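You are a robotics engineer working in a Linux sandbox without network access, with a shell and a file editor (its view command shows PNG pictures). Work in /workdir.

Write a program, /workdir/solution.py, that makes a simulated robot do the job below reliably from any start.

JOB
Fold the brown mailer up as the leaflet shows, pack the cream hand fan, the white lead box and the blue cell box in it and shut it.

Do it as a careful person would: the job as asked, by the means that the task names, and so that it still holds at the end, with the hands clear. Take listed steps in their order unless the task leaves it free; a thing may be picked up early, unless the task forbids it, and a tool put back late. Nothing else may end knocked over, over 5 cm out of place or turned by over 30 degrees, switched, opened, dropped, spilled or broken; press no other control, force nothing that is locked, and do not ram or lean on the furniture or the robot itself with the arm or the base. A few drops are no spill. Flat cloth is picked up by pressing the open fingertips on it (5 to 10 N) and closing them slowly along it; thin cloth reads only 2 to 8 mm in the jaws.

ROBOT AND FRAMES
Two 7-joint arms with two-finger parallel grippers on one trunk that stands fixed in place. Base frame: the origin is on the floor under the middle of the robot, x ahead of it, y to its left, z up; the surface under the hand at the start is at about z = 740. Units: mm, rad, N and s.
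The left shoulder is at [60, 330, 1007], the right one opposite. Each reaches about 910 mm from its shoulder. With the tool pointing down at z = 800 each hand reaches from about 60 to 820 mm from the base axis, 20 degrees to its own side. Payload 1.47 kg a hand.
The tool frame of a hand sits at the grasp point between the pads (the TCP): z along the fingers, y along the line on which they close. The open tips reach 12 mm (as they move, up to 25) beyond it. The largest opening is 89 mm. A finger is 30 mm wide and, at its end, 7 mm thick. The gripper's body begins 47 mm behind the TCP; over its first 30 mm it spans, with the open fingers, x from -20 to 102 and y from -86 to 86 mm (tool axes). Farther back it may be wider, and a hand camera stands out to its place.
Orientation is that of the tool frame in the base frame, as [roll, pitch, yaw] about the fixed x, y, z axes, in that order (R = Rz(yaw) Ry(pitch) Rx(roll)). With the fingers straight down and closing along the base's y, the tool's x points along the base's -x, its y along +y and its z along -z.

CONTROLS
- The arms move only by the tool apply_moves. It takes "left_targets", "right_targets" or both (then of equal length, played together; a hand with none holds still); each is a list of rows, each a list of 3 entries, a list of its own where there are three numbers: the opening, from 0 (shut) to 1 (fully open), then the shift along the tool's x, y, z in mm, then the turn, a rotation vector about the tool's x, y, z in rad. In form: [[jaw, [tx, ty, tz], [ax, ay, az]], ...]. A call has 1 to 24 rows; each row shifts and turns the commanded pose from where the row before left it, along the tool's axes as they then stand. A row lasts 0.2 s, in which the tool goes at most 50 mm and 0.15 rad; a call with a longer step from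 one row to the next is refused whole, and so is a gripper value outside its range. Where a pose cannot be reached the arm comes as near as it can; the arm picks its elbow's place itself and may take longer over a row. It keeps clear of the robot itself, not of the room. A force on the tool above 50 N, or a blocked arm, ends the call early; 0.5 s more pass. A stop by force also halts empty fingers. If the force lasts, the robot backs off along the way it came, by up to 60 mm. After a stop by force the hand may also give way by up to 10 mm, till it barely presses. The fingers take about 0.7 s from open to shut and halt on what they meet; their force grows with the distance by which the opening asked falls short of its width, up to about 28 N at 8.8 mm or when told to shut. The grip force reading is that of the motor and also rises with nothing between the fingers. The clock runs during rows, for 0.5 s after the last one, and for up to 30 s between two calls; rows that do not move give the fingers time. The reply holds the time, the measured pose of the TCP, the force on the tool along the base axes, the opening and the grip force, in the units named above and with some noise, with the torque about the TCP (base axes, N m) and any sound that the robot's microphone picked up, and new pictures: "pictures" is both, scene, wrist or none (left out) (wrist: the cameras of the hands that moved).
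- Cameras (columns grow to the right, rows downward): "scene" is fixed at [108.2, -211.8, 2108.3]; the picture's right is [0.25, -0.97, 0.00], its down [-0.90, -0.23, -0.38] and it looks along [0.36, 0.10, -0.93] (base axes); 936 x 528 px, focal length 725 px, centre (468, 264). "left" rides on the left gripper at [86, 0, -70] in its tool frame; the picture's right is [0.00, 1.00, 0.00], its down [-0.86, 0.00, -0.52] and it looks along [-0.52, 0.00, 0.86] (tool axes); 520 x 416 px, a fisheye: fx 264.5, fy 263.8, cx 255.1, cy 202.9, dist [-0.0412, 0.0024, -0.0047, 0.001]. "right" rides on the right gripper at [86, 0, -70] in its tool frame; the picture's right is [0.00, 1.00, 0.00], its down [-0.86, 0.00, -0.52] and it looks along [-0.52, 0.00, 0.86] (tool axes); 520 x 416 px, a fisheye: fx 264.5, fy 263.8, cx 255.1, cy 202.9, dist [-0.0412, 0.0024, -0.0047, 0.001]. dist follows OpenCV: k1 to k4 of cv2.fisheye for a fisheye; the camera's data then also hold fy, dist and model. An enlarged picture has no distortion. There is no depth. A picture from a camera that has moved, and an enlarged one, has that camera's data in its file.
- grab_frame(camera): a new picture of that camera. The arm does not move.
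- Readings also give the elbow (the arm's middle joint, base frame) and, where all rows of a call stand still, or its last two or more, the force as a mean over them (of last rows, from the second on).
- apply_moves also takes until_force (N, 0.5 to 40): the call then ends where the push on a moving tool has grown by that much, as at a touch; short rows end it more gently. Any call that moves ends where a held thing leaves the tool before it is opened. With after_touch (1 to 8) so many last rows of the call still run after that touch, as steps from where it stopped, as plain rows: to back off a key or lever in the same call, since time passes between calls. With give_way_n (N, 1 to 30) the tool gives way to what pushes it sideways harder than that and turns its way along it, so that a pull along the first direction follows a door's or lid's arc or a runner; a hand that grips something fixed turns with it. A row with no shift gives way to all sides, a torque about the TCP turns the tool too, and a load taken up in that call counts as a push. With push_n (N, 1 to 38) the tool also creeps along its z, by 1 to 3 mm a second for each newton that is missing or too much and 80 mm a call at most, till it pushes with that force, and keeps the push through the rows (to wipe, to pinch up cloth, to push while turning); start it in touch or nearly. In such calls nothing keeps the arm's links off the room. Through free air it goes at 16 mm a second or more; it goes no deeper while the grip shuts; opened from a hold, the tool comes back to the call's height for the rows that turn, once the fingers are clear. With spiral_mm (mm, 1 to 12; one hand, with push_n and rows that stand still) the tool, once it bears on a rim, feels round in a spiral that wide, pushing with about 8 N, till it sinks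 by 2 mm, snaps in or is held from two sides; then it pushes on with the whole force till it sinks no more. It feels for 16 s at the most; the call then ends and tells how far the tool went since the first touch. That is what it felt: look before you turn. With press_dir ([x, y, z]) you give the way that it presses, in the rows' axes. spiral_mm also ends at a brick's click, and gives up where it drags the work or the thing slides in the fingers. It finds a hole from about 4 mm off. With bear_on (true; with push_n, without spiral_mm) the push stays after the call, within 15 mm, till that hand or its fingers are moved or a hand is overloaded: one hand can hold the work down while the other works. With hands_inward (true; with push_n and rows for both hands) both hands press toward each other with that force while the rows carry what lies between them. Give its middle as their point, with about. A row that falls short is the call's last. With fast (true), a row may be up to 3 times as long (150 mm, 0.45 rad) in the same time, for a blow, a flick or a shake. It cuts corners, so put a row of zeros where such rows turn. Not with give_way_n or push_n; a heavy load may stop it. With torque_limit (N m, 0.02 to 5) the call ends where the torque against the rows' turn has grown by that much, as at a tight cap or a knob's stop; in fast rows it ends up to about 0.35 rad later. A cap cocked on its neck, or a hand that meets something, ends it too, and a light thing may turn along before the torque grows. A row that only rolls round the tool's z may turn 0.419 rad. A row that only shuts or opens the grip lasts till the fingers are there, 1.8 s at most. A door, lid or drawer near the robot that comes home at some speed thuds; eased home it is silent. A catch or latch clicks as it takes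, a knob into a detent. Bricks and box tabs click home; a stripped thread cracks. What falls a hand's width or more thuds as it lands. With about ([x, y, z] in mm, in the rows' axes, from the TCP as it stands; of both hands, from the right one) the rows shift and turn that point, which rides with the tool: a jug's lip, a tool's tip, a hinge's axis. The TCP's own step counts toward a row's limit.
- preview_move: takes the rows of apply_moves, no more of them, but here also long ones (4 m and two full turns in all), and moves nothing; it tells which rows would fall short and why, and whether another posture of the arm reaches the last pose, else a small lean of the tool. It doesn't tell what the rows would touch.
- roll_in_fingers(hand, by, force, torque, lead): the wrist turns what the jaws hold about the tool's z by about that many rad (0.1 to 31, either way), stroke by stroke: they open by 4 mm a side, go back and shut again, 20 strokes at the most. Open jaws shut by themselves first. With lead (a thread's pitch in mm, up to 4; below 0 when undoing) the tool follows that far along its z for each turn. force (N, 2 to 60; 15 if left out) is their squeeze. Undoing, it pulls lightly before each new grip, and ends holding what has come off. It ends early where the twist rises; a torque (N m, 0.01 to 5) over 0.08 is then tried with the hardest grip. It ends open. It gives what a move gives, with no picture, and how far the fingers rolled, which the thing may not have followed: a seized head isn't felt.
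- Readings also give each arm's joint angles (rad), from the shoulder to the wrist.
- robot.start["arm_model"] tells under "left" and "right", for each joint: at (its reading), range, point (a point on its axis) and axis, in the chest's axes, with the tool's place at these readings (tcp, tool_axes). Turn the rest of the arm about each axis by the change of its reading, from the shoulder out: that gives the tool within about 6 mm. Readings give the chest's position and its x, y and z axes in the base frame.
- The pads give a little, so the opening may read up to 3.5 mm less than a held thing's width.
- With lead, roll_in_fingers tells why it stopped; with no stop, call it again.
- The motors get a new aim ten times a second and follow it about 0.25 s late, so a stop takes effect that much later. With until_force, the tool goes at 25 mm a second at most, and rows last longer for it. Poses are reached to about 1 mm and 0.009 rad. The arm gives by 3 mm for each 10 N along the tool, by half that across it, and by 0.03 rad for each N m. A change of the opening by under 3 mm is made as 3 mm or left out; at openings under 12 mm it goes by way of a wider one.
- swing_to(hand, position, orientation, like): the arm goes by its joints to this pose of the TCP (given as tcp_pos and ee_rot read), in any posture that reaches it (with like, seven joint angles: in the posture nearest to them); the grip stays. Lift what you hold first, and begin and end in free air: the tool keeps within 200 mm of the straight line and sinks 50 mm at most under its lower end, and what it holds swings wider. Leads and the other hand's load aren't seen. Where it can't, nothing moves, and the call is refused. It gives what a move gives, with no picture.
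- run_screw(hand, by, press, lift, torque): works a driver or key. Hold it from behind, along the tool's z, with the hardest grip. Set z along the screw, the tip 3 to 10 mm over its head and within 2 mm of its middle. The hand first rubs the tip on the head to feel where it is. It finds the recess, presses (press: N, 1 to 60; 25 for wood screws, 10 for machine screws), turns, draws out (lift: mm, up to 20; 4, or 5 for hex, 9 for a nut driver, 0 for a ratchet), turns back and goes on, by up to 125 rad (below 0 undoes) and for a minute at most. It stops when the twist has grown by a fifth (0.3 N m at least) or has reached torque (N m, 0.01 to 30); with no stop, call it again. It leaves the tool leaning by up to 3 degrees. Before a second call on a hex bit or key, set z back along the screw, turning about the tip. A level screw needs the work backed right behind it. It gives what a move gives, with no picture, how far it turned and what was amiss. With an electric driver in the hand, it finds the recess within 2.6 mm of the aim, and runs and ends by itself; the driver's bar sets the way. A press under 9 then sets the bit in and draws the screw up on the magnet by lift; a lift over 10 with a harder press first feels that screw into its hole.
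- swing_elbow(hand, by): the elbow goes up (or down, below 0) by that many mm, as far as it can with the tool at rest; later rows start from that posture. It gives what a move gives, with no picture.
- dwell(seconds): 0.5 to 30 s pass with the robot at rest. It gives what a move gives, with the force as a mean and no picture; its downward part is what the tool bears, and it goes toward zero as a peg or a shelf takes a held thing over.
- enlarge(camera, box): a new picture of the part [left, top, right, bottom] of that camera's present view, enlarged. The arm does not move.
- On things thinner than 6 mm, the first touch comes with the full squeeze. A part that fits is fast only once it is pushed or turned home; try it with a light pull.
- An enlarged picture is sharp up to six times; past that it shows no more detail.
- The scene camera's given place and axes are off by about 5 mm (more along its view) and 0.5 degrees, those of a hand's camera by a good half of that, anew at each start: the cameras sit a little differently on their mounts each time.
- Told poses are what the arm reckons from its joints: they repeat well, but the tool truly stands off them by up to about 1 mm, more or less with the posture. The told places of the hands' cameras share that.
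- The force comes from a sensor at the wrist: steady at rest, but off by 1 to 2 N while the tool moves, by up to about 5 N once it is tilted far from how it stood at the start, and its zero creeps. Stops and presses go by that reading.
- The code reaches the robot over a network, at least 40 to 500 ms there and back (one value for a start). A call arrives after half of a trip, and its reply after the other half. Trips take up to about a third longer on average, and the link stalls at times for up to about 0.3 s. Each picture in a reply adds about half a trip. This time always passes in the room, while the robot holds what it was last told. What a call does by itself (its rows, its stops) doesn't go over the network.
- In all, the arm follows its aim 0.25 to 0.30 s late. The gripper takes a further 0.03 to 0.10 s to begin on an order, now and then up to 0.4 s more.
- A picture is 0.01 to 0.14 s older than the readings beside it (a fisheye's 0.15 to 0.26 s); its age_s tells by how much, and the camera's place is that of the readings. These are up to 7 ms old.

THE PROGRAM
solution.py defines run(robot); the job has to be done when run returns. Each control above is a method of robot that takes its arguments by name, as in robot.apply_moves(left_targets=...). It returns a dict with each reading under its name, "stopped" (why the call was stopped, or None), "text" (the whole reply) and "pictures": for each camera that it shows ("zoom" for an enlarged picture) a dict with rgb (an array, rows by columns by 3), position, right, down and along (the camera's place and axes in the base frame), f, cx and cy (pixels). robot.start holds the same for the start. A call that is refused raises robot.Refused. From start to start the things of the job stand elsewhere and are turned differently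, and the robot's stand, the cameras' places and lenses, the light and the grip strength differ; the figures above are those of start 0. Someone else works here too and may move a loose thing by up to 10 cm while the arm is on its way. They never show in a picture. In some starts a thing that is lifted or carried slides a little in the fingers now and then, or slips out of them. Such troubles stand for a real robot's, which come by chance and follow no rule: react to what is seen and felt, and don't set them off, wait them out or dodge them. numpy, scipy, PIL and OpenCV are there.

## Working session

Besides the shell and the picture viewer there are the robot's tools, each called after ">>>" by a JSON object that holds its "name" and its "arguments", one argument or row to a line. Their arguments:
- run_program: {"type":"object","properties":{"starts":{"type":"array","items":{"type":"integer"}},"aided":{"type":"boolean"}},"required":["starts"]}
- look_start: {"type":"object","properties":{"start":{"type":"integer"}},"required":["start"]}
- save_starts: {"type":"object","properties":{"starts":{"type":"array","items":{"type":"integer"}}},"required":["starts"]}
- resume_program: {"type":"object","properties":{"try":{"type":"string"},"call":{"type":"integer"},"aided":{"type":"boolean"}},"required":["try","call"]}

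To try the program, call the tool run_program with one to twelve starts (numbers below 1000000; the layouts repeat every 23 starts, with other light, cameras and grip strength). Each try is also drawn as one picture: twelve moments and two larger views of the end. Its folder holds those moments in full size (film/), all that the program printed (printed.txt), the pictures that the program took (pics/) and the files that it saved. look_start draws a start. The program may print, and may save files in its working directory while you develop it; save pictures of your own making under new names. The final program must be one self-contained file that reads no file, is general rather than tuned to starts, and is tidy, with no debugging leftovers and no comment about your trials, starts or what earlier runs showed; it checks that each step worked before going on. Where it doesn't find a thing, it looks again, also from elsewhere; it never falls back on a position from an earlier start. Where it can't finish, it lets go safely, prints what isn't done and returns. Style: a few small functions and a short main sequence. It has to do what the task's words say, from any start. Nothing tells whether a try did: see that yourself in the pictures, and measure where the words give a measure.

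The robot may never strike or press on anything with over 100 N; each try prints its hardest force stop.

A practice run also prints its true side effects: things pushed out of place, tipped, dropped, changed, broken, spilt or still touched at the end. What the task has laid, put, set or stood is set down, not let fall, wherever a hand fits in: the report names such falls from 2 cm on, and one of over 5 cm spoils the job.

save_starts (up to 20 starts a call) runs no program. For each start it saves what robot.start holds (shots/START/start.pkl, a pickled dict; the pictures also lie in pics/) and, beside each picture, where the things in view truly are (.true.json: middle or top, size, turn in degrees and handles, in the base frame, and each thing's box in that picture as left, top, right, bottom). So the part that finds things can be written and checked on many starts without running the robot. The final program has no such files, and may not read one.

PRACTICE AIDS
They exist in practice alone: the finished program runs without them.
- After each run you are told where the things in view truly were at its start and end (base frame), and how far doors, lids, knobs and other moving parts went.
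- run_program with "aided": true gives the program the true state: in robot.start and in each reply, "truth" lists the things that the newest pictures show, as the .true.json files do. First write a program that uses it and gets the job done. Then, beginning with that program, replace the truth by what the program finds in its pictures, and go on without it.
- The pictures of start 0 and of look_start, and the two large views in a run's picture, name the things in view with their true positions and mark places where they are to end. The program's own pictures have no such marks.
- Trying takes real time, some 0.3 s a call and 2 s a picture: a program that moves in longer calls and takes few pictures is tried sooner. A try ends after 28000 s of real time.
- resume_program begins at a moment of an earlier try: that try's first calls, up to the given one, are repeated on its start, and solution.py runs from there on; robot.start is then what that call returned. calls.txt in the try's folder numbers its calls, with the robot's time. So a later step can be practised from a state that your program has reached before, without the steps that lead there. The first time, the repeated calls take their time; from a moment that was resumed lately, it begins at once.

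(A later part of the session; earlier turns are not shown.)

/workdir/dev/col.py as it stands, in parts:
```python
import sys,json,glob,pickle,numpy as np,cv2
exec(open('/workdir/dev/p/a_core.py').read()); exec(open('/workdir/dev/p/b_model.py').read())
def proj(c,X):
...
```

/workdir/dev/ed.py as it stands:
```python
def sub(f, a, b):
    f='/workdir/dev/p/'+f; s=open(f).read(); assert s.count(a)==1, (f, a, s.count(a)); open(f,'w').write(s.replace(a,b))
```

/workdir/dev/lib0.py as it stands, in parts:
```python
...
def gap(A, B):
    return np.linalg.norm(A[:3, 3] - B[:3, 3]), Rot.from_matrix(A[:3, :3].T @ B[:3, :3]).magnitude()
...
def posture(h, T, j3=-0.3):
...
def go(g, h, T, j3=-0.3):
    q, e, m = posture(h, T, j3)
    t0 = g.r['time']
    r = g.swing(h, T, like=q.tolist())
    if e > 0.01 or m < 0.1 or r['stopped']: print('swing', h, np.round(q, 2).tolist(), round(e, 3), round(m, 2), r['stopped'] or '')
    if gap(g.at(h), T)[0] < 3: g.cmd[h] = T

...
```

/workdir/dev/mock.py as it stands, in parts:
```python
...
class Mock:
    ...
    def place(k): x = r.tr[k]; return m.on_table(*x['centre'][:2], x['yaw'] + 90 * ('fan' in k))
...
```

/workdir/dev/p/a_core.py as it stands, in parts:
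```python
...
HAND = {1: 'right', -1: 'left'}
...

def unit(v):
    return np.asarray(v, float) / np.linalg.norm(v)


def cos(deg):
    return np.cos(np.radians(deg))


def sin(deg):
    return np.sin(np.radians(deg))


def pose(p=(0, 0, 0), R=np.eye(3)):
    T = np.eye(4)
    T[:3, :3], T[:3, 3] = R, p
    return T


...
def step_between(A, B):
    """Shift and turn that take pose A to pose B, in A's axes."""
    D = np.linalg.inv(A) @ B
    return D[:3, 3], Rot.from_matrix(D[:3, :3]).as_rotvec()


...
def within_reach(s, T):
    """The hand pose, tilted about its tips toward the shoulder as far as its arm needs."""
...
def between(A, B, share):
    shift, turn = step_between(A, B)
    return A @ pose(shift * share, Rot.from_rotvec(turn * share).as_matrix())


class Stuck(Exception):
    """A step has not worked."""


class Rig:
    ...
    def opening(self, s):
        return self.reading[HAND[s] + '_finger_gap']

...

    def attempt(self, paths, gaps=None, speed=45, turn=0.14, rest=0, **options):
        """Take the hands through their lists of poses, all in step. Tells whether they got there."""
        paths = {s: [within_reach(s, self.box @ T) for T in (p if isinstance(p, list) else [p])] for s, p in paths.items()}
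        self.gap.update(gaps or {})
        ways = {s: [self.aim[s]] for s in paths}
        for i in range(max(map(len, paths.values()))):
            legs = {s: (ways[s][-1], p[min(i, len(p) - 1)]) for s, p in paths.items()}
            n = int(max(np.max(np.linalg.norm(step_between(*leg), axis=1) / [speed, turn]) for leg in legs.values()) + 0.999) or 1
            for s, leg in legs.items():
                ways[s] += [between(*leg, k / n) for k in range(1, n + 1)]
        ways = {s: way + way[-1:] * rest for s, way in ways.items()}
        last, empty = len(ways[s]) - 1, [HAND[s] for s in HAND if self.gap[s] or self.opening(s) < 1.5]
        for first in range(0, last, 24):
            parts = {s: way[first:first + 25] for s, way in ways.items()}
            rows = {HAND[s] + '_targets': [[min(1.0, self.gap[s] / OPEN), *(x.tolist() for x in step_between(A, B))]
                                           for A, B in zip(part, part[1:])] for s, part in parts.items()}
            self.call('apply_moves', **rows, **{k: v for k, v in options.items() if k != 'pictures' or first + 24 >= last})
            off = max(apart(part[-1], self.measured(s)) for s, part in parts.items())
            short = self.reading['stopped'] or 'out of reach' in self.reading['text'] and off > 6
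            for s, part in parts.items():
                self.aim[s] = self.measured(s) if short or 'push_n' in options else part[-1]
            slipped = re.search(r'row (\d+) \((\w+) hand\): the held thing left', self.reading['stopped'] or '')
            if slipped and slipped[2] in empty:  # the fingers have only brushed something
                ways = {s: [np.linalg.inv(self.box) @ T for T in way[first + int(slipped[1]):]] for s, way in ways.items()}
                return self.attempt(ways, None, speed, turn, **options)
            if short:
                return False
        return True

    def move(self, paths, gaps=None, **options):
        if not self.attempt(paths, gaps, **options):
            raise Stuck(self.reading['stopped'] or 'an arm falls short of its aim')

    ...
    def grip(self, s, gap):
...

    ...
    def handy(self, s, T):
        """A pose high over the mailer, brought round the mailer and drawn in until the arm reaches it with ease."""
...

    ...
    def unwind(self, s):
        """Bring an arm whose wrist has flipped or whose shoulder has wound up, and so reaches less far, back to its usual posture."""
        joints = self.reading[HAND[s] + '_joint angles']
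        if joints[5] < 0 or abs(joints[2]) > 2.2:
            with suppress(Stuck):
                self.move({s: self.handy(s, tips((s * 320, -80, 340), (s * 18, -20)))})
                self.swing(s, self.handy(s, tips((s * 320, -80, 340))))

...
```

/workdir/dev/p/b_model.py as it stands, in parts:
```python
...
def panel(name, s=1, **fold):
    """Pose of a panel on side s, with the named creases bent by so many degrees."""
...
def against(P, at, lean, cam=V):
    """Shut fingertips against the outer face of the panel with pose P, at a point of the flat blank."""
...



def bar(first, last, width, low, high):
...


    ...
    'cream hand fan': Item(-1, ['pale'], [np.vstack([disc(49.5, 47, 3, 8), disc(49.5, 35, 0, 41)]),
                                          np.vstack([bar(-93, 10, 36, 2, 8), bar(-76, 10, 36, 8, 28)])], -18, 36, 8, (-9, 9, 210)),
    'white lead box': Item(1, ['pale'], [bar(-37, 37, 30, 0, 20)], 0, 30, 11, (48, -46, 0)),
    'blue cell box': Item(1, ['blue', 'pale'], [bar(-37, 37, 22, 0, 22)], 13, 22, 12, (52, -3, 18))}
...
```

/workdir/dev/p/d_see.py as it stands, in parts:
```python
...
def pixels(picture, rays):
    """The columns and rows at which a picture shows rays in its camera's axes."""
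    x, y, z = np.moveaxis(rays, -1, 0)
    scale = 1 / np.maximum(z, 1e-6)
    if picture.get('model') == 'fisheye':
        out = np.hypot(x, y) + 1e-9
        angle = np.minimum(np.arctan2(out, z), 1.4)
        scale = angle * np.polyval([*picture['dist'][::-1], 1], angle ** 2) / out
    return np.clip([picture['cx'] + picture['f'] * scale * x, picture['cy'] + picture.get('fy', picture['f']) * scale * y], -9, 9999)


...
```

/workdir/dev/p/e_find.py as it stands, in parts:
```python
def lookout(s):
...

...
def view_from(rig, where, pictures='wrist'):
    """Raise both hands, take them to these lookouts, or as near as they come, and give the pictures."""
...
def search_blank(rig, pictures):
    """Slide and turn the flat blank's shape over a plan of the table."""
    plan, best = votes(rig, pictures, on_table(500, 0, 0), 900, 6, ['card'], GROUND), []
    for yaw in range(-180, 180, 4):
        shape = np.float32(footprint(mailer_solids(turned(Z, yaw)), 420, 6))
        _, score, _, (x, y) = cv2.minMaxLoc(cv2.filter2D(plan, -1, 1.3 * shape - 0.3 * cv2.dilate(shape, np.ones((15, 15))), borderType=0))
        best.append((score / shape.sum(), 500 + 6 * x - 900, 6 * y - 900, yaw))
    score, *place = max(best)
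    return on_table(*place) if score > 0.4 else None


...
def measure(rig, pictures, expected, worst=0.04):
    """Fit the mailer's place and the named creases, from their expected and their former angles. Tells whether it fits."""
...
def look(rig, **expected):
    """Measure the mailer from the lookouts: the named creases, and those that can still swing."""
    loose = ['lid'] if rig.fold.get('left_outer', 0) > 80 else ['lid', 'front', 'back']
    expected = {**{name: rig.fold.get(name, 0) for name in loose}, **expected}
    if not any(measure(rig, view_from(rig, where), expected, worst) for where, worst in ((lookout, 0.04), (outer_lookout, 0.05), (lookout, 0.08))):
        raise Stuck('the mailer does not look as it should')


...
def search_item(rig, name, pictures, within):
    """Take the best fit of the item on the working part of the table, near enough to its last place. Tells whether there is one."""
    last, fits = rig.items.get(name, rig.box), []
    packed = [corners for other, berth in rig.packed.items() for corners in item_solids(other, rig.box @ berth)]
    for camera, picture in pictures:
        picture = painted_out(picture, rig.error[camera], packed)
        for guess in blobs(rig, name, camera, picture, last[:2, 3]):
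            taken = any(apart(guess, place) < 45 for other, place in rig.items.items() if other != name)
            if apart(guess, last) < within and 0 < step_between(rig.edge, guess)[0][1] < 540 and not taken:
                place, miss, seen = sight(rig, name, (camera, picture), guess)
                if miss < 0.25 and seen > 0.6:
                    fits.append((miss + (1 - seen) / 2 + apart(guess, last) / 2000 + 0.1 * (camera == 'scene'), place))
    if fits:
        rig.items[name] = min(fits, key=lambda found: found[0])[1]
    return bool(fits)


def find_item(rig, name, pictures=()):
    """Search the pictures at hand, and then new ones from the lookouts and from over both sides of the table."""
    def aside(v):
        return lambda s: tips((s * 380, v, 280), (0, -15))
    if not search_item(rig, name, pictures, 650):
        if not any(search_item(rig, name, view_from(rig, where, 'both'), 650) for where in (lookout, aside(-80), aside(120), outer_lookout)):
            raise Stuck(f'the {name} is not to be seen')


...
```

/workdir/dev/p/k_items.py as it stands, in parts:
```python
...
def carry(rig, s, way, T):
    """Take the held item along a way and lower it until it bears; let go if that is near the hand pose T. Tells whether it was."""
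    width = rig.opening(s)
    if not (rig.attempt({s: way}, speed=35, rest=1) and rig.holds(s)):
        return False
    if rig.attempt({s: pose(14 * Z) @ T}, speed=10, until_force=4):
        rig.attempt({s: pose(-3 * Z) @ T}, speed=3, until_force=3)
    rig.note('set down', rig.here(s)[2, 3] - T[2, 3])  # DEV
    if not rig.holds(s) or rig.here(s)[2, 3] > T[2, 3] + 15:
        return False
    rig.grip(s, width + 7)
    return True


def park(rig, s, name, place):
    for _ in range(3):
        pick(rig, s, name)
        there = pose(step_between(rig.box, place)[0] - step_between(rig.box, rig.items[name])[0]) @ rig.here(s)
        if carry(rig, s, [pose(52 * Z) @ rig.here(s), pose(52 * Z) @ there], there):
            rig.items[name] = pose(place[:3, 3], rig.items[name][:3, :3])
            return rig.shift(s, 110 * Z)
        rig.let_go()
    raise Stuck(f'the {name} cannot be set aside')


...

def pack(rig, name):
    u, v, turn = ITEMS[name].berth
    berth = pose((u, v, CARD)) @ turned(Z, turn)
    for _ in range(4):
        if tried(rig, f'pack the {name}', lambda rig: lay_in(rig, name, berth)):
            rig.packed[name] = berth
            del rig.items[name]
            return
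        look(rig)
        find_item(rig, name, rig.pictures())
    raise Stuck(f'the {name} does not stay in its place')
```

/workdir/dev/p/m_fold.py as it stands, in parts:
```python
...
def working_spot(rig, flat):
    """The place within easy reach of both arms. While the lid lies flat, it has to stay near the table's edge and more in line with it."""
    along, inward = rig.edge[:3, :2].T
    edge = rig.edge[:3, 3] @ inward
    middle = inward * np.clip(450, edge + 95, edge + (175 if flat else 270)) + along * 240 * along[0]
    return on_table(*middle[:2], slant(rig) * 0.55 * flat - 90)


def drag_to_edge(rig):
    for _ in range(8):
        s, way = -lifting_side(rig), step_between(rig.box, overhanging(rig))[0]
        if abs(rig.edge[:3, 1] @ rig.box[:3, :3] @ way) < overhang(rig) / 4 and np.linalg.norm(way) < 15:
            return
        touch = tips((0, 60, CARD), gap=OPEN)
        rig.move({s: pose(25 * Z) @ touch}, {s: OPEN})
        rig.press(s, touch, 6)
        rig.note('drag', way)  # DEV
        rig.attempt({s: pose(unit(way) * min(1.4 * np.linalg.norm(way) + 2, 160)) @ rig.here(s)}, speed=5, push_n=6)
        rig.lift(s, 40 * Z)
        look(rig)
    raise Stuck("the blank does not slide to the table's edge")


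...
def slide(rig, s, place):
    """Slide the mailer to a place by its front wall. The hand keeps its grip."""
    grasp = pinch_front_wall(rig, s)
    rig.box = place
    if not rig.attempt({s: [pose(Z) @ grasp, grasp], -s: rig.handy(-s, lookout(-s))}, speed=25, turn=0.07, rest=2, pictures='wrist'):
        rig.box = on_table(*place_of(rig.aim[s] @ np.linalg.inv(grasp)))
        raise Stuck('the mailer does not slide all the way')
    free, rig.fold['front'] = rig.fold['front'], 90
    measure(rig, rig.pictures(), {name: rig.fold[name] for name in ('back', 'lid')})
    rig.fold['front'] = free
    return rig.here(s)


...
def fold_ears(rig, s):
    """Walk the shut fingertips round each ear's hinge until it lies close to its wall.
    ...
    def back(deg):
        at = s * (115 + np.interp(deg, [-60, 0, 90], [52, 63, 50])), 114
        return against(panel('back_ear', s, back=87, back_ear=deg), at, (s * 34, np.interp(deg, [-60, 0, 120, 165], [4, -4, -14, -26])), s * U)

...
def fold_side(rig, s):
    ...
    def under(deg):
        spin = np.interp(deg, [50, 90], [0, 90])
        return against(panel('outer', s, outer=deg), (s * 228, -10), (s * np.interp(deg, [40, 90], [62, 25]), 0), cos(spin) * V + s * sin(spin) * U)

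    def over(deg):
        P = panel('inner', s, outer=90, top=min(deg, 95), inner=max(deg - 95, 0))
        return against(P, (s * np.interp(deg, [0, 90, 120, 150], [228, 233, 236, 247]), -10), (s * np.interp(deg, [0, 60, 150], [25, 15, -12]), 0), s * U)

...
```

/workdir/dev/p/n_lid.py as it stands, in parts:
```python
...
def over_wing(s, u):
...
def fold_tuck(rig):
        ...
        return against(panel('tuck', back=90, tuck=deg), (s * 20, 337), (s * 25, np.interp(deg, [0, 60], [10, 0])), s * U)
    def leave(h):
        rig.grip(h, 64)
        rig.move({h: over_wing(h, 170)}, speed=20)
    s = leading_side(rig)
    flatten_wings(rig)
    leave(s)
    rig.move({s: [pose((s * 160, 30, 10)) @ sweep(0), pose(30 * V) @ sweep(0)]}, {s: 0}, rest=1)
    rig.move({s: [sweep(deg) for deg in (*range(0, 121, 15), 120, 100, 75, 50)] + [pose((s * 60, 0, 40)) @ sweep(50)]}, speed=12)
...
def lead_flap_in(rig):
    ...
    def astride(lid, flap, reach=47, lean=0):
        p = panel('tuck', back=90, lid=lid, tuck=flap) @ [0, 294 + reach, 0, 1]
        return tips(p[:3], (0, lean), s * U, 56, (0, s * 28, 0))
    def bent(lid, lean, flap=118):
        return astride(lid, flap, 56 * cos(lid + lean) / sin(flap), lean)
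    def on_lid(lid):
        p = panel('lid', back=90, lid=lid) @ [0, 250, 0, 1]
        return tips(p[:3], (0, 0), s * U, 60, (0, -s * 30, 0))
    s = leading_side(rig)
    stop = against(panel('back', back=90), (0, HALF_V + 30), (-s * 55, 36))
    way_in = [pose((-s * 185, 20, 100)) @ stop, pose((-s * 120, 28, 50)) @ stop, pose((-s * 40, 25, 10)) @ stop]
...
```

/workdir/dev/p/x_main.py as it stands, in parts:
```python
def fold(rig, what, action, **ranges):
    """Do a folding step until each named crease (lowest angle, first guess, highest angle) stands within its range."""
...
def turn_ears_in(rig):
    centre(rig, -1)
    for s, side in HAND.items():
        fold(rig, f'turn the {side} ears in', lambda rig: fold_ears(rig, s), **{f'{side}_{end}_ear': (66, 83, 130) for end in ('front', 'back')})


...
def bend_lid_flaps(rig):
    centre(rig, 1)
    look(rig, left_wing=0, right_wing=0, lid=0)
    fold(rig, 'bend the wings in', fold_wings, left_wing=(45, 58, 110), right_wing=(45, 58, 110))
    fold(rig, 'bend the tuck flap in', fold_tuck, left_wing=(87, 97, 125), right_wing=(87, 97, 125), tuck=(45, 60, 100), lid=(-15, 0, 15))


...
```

```bash
cd /workdir; sed -n '/== pack the white/,$p' runs/092_start18/log.txt | grep -v -E "view_from|sight|moved (white|blue)" | sed 's/; the commanded.*//; s/the force on the tool changed by asked./touch/' | cut -c1-230 | head -85
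```

```text
== pack the white lead box
254 t684 pick:647 l[-362 -362  122] F[0 0 0] g56 r[ 595 -114  312] F[0 0 0] g89
255 t687 pick:651 l[-361 -360   68] F[0 0 0] g56
256 t690 pick:652 l[-360 -360   12] F[0 0 0] g56
257 t692 pick:656 l[-360 -360    9] F[0 0 1] g30
258 t697 carry:675 l[ 49 -45  98] F[ 0 -1 -1] g30
259 t701 carry:677 l[ 48 -44  27] F[ 0 -1  0] g30
260 t703 carry:678 l[ 49 -44  20] F[ 0 -1  0] g30 !! stopped in row 4 (left hand): touch
set down 6.84
261 t704 carry:682 l[ 49 -44  21] F[0 0 0] g36
262 t706 lay_in:739 l[ 48 -22 103] F[ 0 -1 -1] g36
shows 0.85 1.85e+03
263 t710 lay_in:741 l[-239  -40  300] F[ 0 -1  0] g36
== pack the blue cell box
264 t713 pick:647 l[-417 -431  126] F[0 0 0] g48 r[ 596 -114  313] F[0 0 0] g89
265 t715 pick:651 l[-415 -430   71] F[ 0 -1  0] g48
266 t718 pick:652 l[-415 -430   16] F[ 0 -1  0] g48
267 t720 pick:656 l[-416 -430   14] F[0 0 0] g22
268 t726 carry:675 l[-36  -5  98] F[ 0 -1 -1] g22
269 t728 carry:675 l[64  1 99] F[ 0 -1 -1] g22
270 t732 carry:677 l[65  0 28] F[ 0 -1 -1] g22
271 t734 carry:678 l[65  1 21] F[ 0 -1  0] g22 !! stopped in row 5 (left hand): touch
set down 6.07
272 t735 carry:682 l[65  1 21] F[ 0 -1  0] g29
273 t737 lay_in:739 l[ 64   4 106] F[ 0 -1  0] g29
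shows 0.913 1.31e+03
274 t742 lay_in:741 l[-242  -41  299] F[-1  0  0] g29
LOOK [509.  266.7 -90.1] moved [ 0.3  3.1 -0.6] miss 0.029 seen 0.79 l=-1 lw=-1 rw=2 | true d=[-0.3  1.  -0.9] t0 fw=89 liw=93 low=90 lwt=86 riw=94 row=90 rwt=86
== bend the wings in
279 t753 fold_wings:1009 l[-209  -15  255] F[-1 -2 -1] g70 r[208 -15 256] F[0 0 0] g70
280 t756 fold_wings:1010 l[-146   76  185] F[-1 -1 -1] g70 r[146  76 186] F[0 0 0] g70
281 t757 fold_wings:1011 l[-144   76  180] F[-1 -1 -1] g3 r[143  76 181] F[ 0 -1  0] g3
282 t763 fold_wings:1013 r[114  40 181] F[0 1 1] g3
283 t764 fold_wings:1013 r[125  45 180] F[1 0 0] g3
284 t770 fold_wings:1013 l[-114   41  179] F[ 3 -1  2] g3
285 t772 fold_wings:1013 l[-126   45  179] F[2 0 0] g3
286 t773 fold_wings:1014 l[-126   45  179] F[ 0 -1  0] g24 r[126  45 180] F[0 0 0] g24
287 t774 fold_wings:1015 l[-208    5  229] F[-1 -1  0] g24 r[206   4 229] F[0 0 0] g24
LOOK [509.6 268.3 -89.7] moved [-1.6  0.6  0.4] miss 0.024 seen 0.79 l=1 lw=53 rw=62 | true d=[ 1.3 -0.6 -1.3] t0 fw=89 liw=93 llw=58 low=90 lwt=86 riw=94 rlw=57 row=90 rwt=86
== bend the tuck flap in
292 t787 flatten_wings:1024 l[-166   76  159] F[-2 -2 -2] g64 r[165  75 160] F[1 0 0] g64
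293 t790 flatten_wings:1025 l[-79  75 159] F[-4 -3 -2] g64 r[ 78  76 160] F[ 2 -1  0] g64
294 t792 flatten_wings:1026 l[-75  75 157] F[-3 -2 -2] g8 r[ 73  75 159] F[ 1 -1  3] g8
295 t793 flatten_wings:1027 l[-75  75 157] F[-3 -2 -2] g8 r[ 73  75 159] F[ 1 -1  3] g8
296 t795 leave:1035 l[-79  75 160] F[-2 -3 -1] g64
297 t797 leave:1036 l[-171   75  159] F[-2 -2 -2] g64
298 t800 fold_tuck:1040 l[-20 115 261] F[-1 -1 -1] g0
299 t805 fold_tuck:1041 l[-38  49 265] F[-1 -1 -1] g0
300 t807 fold_tuck:1041 l[-81  49 294] F[-1 -1 -1] g0
301 t809 leave:1035 r[ 78  75 160] F[ 1 -1  0] g64
302 t811 leave:1036 r[171  75 161] F[0 0 0] g64
LOOK [512.7 269.7 -89.4] moved [-1.3  3.1  0.3] miss 0.054 seen 0.77 l=0 lw=77 rw=84 t=23 | true d=[ 0.7 -0.7 -0.6] t0 fw=89 liw=93 llw=96 low=90 lwt=86 riw=94 rlw=104 row=90 rwt=86 tf=57
LOOK [512.6 269.3 -89.3] moved [-1.   3.   0.4] miss 0.054 seen 0.77 l=-0 lw=79 rw=83 t=23 | true d=[ 0.3 -0.6 -0.7] t0 fw=89 liw=93 llw=96 low=90 lwt=86 riw=94 rlw=104 row=90 rwt=86 tf=57
LOOK [511.5 269.7 -89.8] moved [-1.4  2.  -0.1] miss 0.020 seen 0.77 l=-1 lw=98 rw=102 t=54 | true d=[ 0.7  0.5 -0.2] t0 fw=89 liw=93 llw=96 low=90 lwt=86 riw=94 rlw=104 row=90 rwt=86 tf=57
== lead the tuck flap in
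308 t832 lead_flap_in:1062 l[ -1  71 277] F[ 0 -1  0] g56 r[ 41 115  42] F[0 0 0] g0
309 t833 lead_flap_in:1063 r[ 1 91 31] F[0 0 0] g0
   moved cream hand fan [-32.3 -11.4  24. ] yaw 125 tilt 4
310 t839 lead_flap_in:1064 l[ -2 -30 111] F[-2 -5  7] g58
   moved cream hand fan [-32.3  -2.4  24. ] yaw 122 tilt 4
311 t841 lead_flap_in:1065 l[ -2 -37  86] F[-2 -5  6] g58
312 t843 lead_flap_in:1066 l[ -1 -55  97] F[ 0 -1  0] g60
   moved cream hand fan [-31.3 -11.4  24. ] yaw 121 tilt 4
313 t844 lead_flap_in:1067 l[ -1 -59  75] F[ 0 -1  3] g60
314 t847 lead_flap_in:1068 l[ -1 -59 118] F[ 0 -1  0] g60 r[186 110 132] F[0 0 0] g0
LOOK [500.3 288.9 -90.6] moved [-19.2 -11.2  -0.8] miss 0.005 seen 0.98 l=86 t=95 | true d=[-0.1  0.7 -0.4] t0 bw=91 fw=89 llw=96 low=90 lwt=86 l=86 riw=94 rlw=103 row=90 rwt=86 tf=93
320 t861 press_lid:1075 l[  0 -49 106] F[ 0 -1  0] g0
321 t864 press_lid:1076 l[ -1 -47  72] F[ 0 -2  2] g0 !! stopped in row 9 (left hand): touch
lid top 4.42
322 t866 press_lid:1079 l[  1 -49 137] F[-1 -1  0] g0
LOOK [501.4 289.5 -90.6] moved [-0.6  1.1 -0. ] miss 0.003 seen 0.98 l=87 | true d=[ 0.5 -0.4 -0.4] t0 bw=90 fw=89 liw=94 llw=96 low=90 lwt=86 l=90 riw=94 rlw=103 row=90 rwt=85 tf=90
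```

```bash
cd /workdir; cp -r dev/p dev/old/p092; python3 - <<'E'
import glob,re,numpy as np
n=0
for d in sorted(glob.glob('runs/0[4-9]*')):
    try: L=open(d+'/log.txt').read().split('\n')
    except: continue
    n+=1; prev=''
    for i,l in enumerate(L):
        m=re.match(r'\d+ t\d+ (\w+)',l)
        if m and m[1] not in('view_from','unwind'): prev=m[1]
        if l.startswith('   moved') and prev in('pick','survey','','drag_to_edge'): print(d[5:],i,prev,l[3:80])
        m=re.match(r'LOOK.*? moved \[([^]]*)\] miss (\S+)',l)
        if m and float(m[2])<0.05:
            v=[float(x) for x in m[1].split()]
            if np.hypot(v[0],v[1])>30 and prev not in('drag_to_edge',): print(d[5:],i,prev,'BOX',v)
print(n)
E
```

```text
053_start8 217 pick moved white lead box [458.6  36.6  10. ] yaw -45.2 tilt 0
053_start8 219 pick moved white lead box [477.8  19.9  10. ] yaw -45.2 tilt 0
054_start1 49 pick moved blue cell box [351.9 140.   11. ] yaw -50.8 tilt 0
054_start4 238 pick moved cream hand fan [-366.6 -112.7   24. ] yaw 52.8 tilt 4
056_start13 272 pick moved blue cell box [408.2  79.1  11. ] yaw 28.4 tilt 0
057_start10 52 pick moved blue cell box [ 266.8 -125.1   11. ] yaw 203 tilt 0
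060_start13 242 pick moved white lead box [389.  138.4  10. ] yaw 26.2 tilt 0
060_start13 244 pick moved white lead box [338.8 197.1  10. ] yaw 27.2 tilt 0
060_start13 272 pick moved blue cell box [412.  65.  11.] yaw 26.2 tilt 0
063_start34 61 pick moved blue cell box [332.4 141.9  11. ] yaw 103 tilt 0
063_start43 252 pick moved white lead box [456.8 -13.1  10. ] yaw 79.3 tilt 0
063_start44 256 pick moved white lead box [499.7 134.8  10. ] yaw 119 tilt 0
071_start27 297 pick moved blue cell box [326.1   8.6  11. ] yaw -76.1 tilt 0
079_start59 272 pick moved blue cell box [398.2  46.   11. ] yaw 27.5 tilt 0
081_start46 232 pick moved white lead box [486.8  18.9  10. ] yaw -89.4 tilt 0
081_start63 36 pick moved white lead box [323.  -56.9  10. ] yaw 232 tilt 0
083_start63 36 pick moved white lead box [323.  -56.9  10. ] yaw 232 tilt 0
084_start63 36 pick moved white lead box [323.  -56.9  10. ] yaw 232 tilt 0
085_start63 36 pick moved white lead box [323.  -56.9  10. ] yaw 232 tilt 0
085_start63 407 pick moved white lead box [ 72.  -43.6  13. ] yaw 181 tilt 0
086_start63 36 pick moved white lead box [323.  -56.9  10. ] yaw 232 tilt 0
086_start63 271 pick moved cream hand fan [-30.1 -10.4  56. ] yaw 108 tilt 25
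086_start63 274 pick moved cream hand fan [-25.3 -18.5  55. ] yaw 117 tilt 24
090_start17 36 pick moved white lead box [420.3  10.5  10. ] yaw 234 tilt 0
090_start18 110 let_go BOX [58.3, -74.8, 1.9]
090_start20 52 pick moved blue cell box [230.6 246.   11. ] yaw 68.8 tilt 0
090_start20 291 pick moved blue cell box [348.1 246.3  11. ] yaw 55.7 tilt 0
091_start18 113 let_go BOX [58.3, -74.8, 1.9]
092_start18 113 let_go BOX [58.3, -74.8, 1.9]
107
```

```bash
cd /workdir; dev/rp; dev/final; python3 - <<'E'
import ast,re,collections
src=open('solution.py').read(); t=ast.parse(src)
uses=collections.Counter(n.id for n in ast.walk(t) if isinstance(n,ast.Name) and isinstance(n.ctx,ast.Load))+collections.Counter(n.attr for n in ast.walk(t) if isinstance(n,ast.Attribute))
for n in ast.walk(t):
    if isinstance(n,(ast.FunctionDef,ast.ClassDef)) and not uses[n.name]: print('unused',n.name)
    if isinstance(n,ast.FunctionDef):
        loads={x.id for x in ast.walk(n) if isinstance(x,ast.Name) and isinstance(x.ctx,ast.Load)}
        for x in ast.walk(n):
            if isinstance(x,ast.Name) and isinstance(x.ctx,ast.Store) and x.id not in loads and x.id!='_': print('unused var',n.name,x.id)
        for a in n.args.args:
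            if a.arg not in loads: print('unused arg',n.name,a.arg)
        if n.end_lineno-n.lineno>24: print('long',n.name,n.end_lineno-n.lineno)
for n in t.body:
    if isinstance(n,ast.Assign):
        for x in ast.walk(n.targets[0]):
            if isinstance(x,ast.Name) and not uses[x.id]: print('unused const',x.id)
L=src.split('\n'); print([sum(len(l)>k for l in L) for k in (120,130,140)])
for i,l in enumerate(L):
    if len(l)>130: print(i+1,len(l),l.strip()[:60])
E
grep -n "#" solution.py
```

```text
REPLAY = None
 1143  7542 53946 solution.py
long pick 29
long clear_space 29
long fold_side 29
unused run
unused __init__
long attempt 27
unused __init__
[40, 15, 6]
204 134 """Bring an arm whose wrist has flipped or whose shoulder ha
295 131 np.vstack([bar(-93, 10, 36, 2, 8), bar(-76, 10, 36, 8, 28)])
339 133 return np.clip([picture['cx'] + picture['f'] * scale * x, pi
471 139 _, score, _, (x, y) = cv2.minMaxLoc(cv2.filter2D(plan, -1, 1
522 147 if not any(measure(rig, view_from(rig, where), expected, wor
550 132 """Take the best fit of the item on the working part of the 
571 141 if not any(search_item(rig, name, view_from(rig, where, 'bot
664 131 """Take the held item along a way and lower it until it bear
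784 139 """The place within easy reach of both arms. While the lid l
842 133 if not rig.attempt({s: [pose(Z) @ grasp, grasp], -s: rig.han
920 143 return against(panel('back_ear', s, back=87, back_ear=deg), 
952 148 return against(panel('outer', s, outer=deg), (s * 228, -10),
956 154 return against(P, (s * np.interp(deg, [0, 90, 120, 150], [22
1103 145 fold(rig, f'turn the {side} ears in', lambda rig: fold_ears(
1121 138 fold(rig, 'bend the tuck flap in', fold_tuck, left_wing=(87,
159:            if slipped and slipped[2] in empty:  # the fingers have only brushed something
242:# The mailer's frame: u to the right, v toward the lid, z up, from the middle of the floor's underside.
244:PANELS = {  # parent, a point of the crease, and the outline of the flat blank's right half
291:# Hand, colours, convex solids, the grip (along the item, width, height of the tips) and the place in the mailer (u, v, turn).
346:        rgb[int(picture['cy'] + 0.5 * picture['fy']):] = 0  # the gripper's body
```

```bash
cd /workdir/dev; python3 - <<'E'
from ed import sub
def head(f, text):
    f='/workdir/dev/p/'+f; s=open(f).read().lstrip('\n'); open(f,'w').write('\n\n# --- '+text+' ---\n\n'+s)
sub('a_core.py', '''def unit(v):''', '''# --- Poses, as 4 x 4 matrices; s is 1 for the right side and -1 for the left ---

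def unit(v):''')
sub('a_core.py', '''class Stuck(Exception):''', '''# --- The arms ---

class Stuck(Exception):''')
head('b_model.py', 'The mailer and the items')
head('d_see.py', 'Matching solids to pictures')
head('e_find.py', 'Finding and measuring')
head('k_items.py', 'Handling the items')
head('m_fold.py', 'Folding the walls')
head('n_lid.py', 'Shutting the lid')
head('x_main.py', 'The job')
sub('a_core.py', '''        paths = {s: [within_reach(s, self.box @ T) for T in (p if isinstance(p, list) else [p])] for s, p in paths.items()}
        self.gap.update(gaps or {})
        ways = {s: [self.aim[s]] for s in paths}
        for i in range(max(map(len, paths.values()))):
            legs = {s: (ways[s][-1], p[min(i, len(p) - 1)]) for s, p in paths.items()}
            n = int(max(np.max(np.linalg.norm(step_between(*leg), axis=1) / [speed, turn]) for leg in legs.values()) + 0.999) or 1
            for s, leg in legs.items():
                ways[s] += [between(*leg, k / n) for k in range(1, n + 1)]
        ways = {s: way + way[-1:] * rest for s, way in ways.items()}
        last, empty = len(ways[s]) - 1, [HAND[s] for s in HAND if self.gap[s] or self.opening(s) < 1.5]
''', '''        self.gap.update(gaps or {})
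        ways = {s: way + way[-1:] * rest for s, way in self.in_steps(paths, speed, turn).items()}
        last = max(map(len, ways.values())) - 1
        empty = [HAND[s] for s in HAND if self.gap[s] or self.opening(s) < 1.5]
''')
sub('a_core.py', '''    def attempt(self, paths''', '''    def in_steps(self, paths, speed, turn):
        """The hands' paths in the base frame, cut into equally many steps of at most speed mm and turn rad."""
        paths = {s: [within_reach(s, self.box @ T) for T in (p if isinstance(p, list) else [p])] for s, p in paths.items()}
        ways = {s: [self.aim[s]] for s in paths}
        for i in range(max(map(len, paths.values()))):
            legs = {s: (ways[s][-1], p[min(i, len(p) - 1)]) for s, p in paths.items()}
            size = max(np.max(np.linalg.norm(step_between(*leg), axis=1) / [speed, turn]) for leg in legs.values())
            n = int(size + 0.999) or 1
            for s, leg in legs.items():
                ways[s] += [between(*leg, k / n) for k in range(1, n + 1)]
        return ways

    def attempt(self, paths''')
sub('a_core.py', '''"""Bring an arm whose wrist has flipped or whose shoulder has wound up, and so reaches less far, back to its usual posture."""''',
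 '''"""Bring an arm whose wrist has flipped or whose shoulder has wound up back to its usual posture."""''')
sub('b_model.py', '''# Hand, colours, convex solids, the grip (along the item, width, height of the tips) and the place in the mailer (u, v, turn).''',
 '''# Hand, colours, convex solids, grip (along the item, width, height of the tips) and place in the mailer (u, v, turn).''')
sub('b_model.py', '''np.vstack([bar(-93, 10, 36, 2, 8), bar(-76, 10, 36, 8, 28)])], -18, 36, 8, (-9, 9, 210)),''',
 '''np.vstack([bar(-93, 10, 36, 2, 8), bar(-76, 10, 36, 8, 28)])],
                           -18, 36, 8, (-9, 9, 210)),''')
sub('d_see.py', '''    return np.clip([picture['cx'] + picture['f'] * scale * x, picture['cy'] + picture.get('fy', picture['f']) * scale * y], -9, 9999)''',
 '''    fx, fy = picture['f'], picture.get('fy', picture['f'])
    return np.clip([picture['cx'] + fx * scale * x, picture['cy'] + fy * scale * y], -9, 9999)''')
sub('e_find.py', '''        _, score, _, (x, y) = cv2.minMaxLoc(cv2.filter2D(plan, -1, 1.3 * shape - 0.3 * cv2.dilate(shape, np.ones((15, 15))), borderType=0))''',
 '''        rimmed = 1.3 * shape - 0.3 * cv2.dilate(shape, np.ones((15, 15)))
        _, score, _, (x, y) = cv2.minMaxLoc(cv2.filter2D(plan, -1, rimmed, borderType=cv2.BORDER_CONSTANT))''')
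sub('e_find.py', '''    if not any(measure(rig, view_from(rig, where), expected, worst) for where, worst in ((lookout, 0.04), (outer_lookout, 0.05), (lookout, 0.08))):
        raise Stuck('the mailer does not look as it should')''',
 '''    for where, worst in ((lookout, 0.04), (outer_lookout, 0.05), (lookout, 0.08)):
        if measure(rig, view_from(rig, where), expected, worst):
            return
    raise Stuck('the mailer does not look as it should')''')
sub('e_find.py', '''"""Take the best fit of the item on the working part of the table, near enough to its last place. Tells whether there is one."""''',
 '''"""Take the best fit of the item on the table, near enough to where it last lay. Tells whether there is one."""''')
sub('e_find.py', '''    if not search_item(rig, name, pictures, 650):
        if not any(search_item(rig, name, view_from(rig, where, 'both'), 650) for where in (lookout, aside(-80), aside(120), outer_lookout)):
            raise Stuck(f'the {name} is not to be seen')''',
 '''
    for where in (None, lookout, aside(-80), aside(120), outer_lookout):
        if search_item(rig, name, view_from(rig, where, 'both') if where else pictures, 650):
            return
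    raise Stuck(f'the {name} is not to be seen')''')
sub('k_items.py', '''"""Take the held item along a way and lower it until it bears; let go if that is near the hand pose T. Tells whether it was."""''',
 '''"""Take the held item along a way, lower it until it bears and, if the hand is then near T, let go. Tells whether it was."""''')
sub('k_items.py', '''def park(rig, s, name, place):
''', '''def park(rig, s, name, place):
    """Set the item down at a place on the table, without turning it."""
''')
sub('k_items.py', '''def pack(rig, name):
''', '''def pack(rig, name):
    """Lay the item in the mailer; if it is not then seen there, find it and begin again."""
''')
sub('m_fold.py', '''"""The place within easy reach of both arms. While the lid lies flat, it has to stay near the table's edge and more in line with it."""''',
 '''"""The place within easy reach of both arms; while the lid lies flat, nearer to the table's edge and more in line with it."""''')
sub('m_fold.py', '''    if not rig.attempt({s: [pose(Z) @ grasp, grasp], -s: rig.handy(-s, lookout(-s))}, speed=25, turn=0.07, rest=2, pictures='wrist'):''',
 '''    paths = {s: [pose(Z) @ grasp, grasp], -s: rig.handy(-s, lookout(-s))}
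    if not rig.attempt(paths, speed=25, turn=0.07, rest=2, pictures='wrist'):''')
sub('m_fold.py', '''def drag_to_edge(rig):
''', '''def drag_to_edge(rig):
    """Slide the flat blank under the fingertips until its front wall overhangs the table."""
''')
sub('m_fold.py', '''        return against(panel('back_ear', s, back=87, back_ear=deg), at, (s * 34, np.interp(deg, [-60, 0, 120, 165], [4, -4, -14, -26])), s * U)''',
 '''        lean = s * 34, np.interp(deg, [-60, 0, 120, 165], [4, -4, -14, -26])
        return against(panel('back_ear', s, back=87, back_ear=deg), at, lean, s * U)''')
sub('m_fold.py', '''        spin = np.interp(deg, [50, 90], [0, 90])
        return against(panel('outer', s, outer=deg), (s * 228, -10), (s * np.interp(deg, [40, 90], [62, 25]), 0), cos(spin) * V + s * sin(spin) * U)''',
 '''        spin, lean = np.interp(deg, [50, 90], [0, 90]), np.interp(deg, [40, 90], [62, 25])
        return against(panel('outer', s, outer=deg), (s * 228, -10), (s * lean, 0), cos(spin) * V + s * sin(spin) * U)''')
sub('m_fold.py', '''        P = panel('inner', s, outer=90, top=min(deg, 95), inner=max(deg - 95, 0))
        return against(P, (s * np.interp(deg, [0, 90, 120, 150], [228, 233, 236, 247]), -10), (s * np.interp(deg, [0, 60, 150], [25, 15, -12]), 0), s * U)''',
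 '''        wall = panel('inner', s, outer=90, top=min(deg, 95), inner=max(deg - 95, 0))
        u, lean = np.interp(deg, [0, 90, 120, 150], [228, 233, 236, 247]), np.interp(deg, [0, 60, 150], [25, 15, -12])
        return against(wall, (s * u, -10), (s * lean, 0), s * U)''')
sub('n_lid.py', '''s * U)
    def leave(h):
        rig.grip(h, 64)
        rig.move({h: over_wing(h, 170)}, speed=20)
    s =''', '''s * U)

    def leave(h):
        rig.grip(h, 64)
        rig.move({h: over_wing(h, 170)}, speed=20)

    s =''')
sub('n_lid.py', '''(0, s * 28, 0))
    def bent(lid, lean, flap=118):
        return astride(lid, flap, 56 * cos(lid + lean) / sin(flap), lean)
    def on_lid(lid):''', '''(0, s * 28, 0))

    def bent(lid, lean, flap=118):
        return astride(lid, flap, 56 * cos(lid + lean) / sin(flap), lean)

    def on_lid(lid):''')
sub('n_lid.py', '''(0, -s * 30, 0))
    s = leading''', '''(0, -s * 30, 0))

    s = leading''')
sub('x_main.py', '''        fold(rig, f'turn the {side} ears in', lambda rig: fold_ears(rig, s), **{f'{side}_{end}_ear': (66, 83, 130) for end in ('front', 'back')})''',
 '''        ears = {f'{side}_{end}_ear': (66, 83, 130) for end in ('front', 'back')}
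        fold(rig, f'turn the {side} ears in', lambda rig: fold_ears(rig, s), **ears)''')
sub('x_main.py', '''fold_tuck, left_wing=(87, 97, 125), right_wing=(87, 97, 125), tuck=(45, 60, 100), lid=(-15, 0, 15))''',
 '''fold_tuck, left_wing=(87, 97, 125), right_wing=(87, 97, 125),
         tuck=(45, 60, 100), lid=(-15, 0, 15))''')
E
cd ..; dev/mk; timeout 400 python3 dev/mock.py 0 | cut -c1-400; dev/final; sed -n '/def in_steps/,/def move/p' solution.py; cp solution.py dev/old/final_a.py
```

```text
0 350 454s 247 calls 0 parked {'carry:701 l J7': 2, 'carry:703 l J7': 8, 'carry:704 l J7': 6, 'carry:708 l J7': 1, 'lay_in:766 l J7': 5, 'lay_in:768 l J7': 3} tilts {} 
 1188  7700 54919 solution.py
    def in_steps(self, paths, speed, turn):
        """The hands' paths in the base frame, cut into equally many steps of at most speed mm and turn rad."""
        paths = {s: [within_reach(s, self.box @ T) for T in (p if isinstance(p, list) else [p])] for s, p in paths.items()}
        ways = {s: [self.aim[s]] for s in paths}
        for i in range(max(map(len, paths.values()))):
            legs = {s: (ways[s][-1], p[min(i, len(p) - 1)]) for s, p in paths.items()}
            size = max(np.max(np.linalg.norm(step_between(*leg), axis=1) / [speed, turn]) for leg in legs.values())
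            n = int(size + 0.999) or 1
            for s, leg in legs.items():
                ways[s] += [between(*leg, k / n) for k in range(1, n + 1)]
        return ways

    def attempt(self, paths, gaps=None, speed=45, turn=0.14, rest=0, **options):
        """Take the hands through their lists of poses, all in step. Tells whether they got there."""
        self.gap.update(gaps or {})
        ways = {s: way + way[-1:] * rest for s, way in self.in_steps(paths, speed, turn).items()}
        last = max(map(len, ways.values())) - 1
        empty = [HAND[s] for s in HAND if self.gap[s] or self.opening(s) < 1.5]
        for first in range(0, last, 24):
            parts = {s: way[first:first + 25] for s, way in ways.items()}
            rows = {HAND[s] + '_targets': [[min(1.0, self.gap[s] / OPEN), *(x.tolist() for x in step_between(A, B))]
                                           for A, B in zip(part, part[1:])] for s, part in parts.items()}
            self.call('apply_moves', **rows, **{k: v for k, v in options.items() if k != 'pictures' or first + 24 >= last})
            off = max(apart(part[-1], self.measured(s)) for s, part in parts.items())
            short = self.reading['stopped'] or 'out of reach' in self.reading['text'] and off > 6
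            for s, part in parts.items():
                self.aim[s] = self.measured(s) if short or 'push_n' in options else part[-1]
            slipped = re.search(r'row (\d+) \((\w+) hand\): the held thing left', self.reading['stopped'] or '')
            if slipped and slipped[2] in empty:  # the fingers have only brushed something
                ways = {s: [np.linalg.inv(self.box) @ T for T in way[first + int(slipped[1]):]] for s, way in ways.items()}
                return self.attempt(ways, None, speed, turn, **options)
            if short:
                return False
        return True

    def move(self, paths, gaps=None, **options):
```

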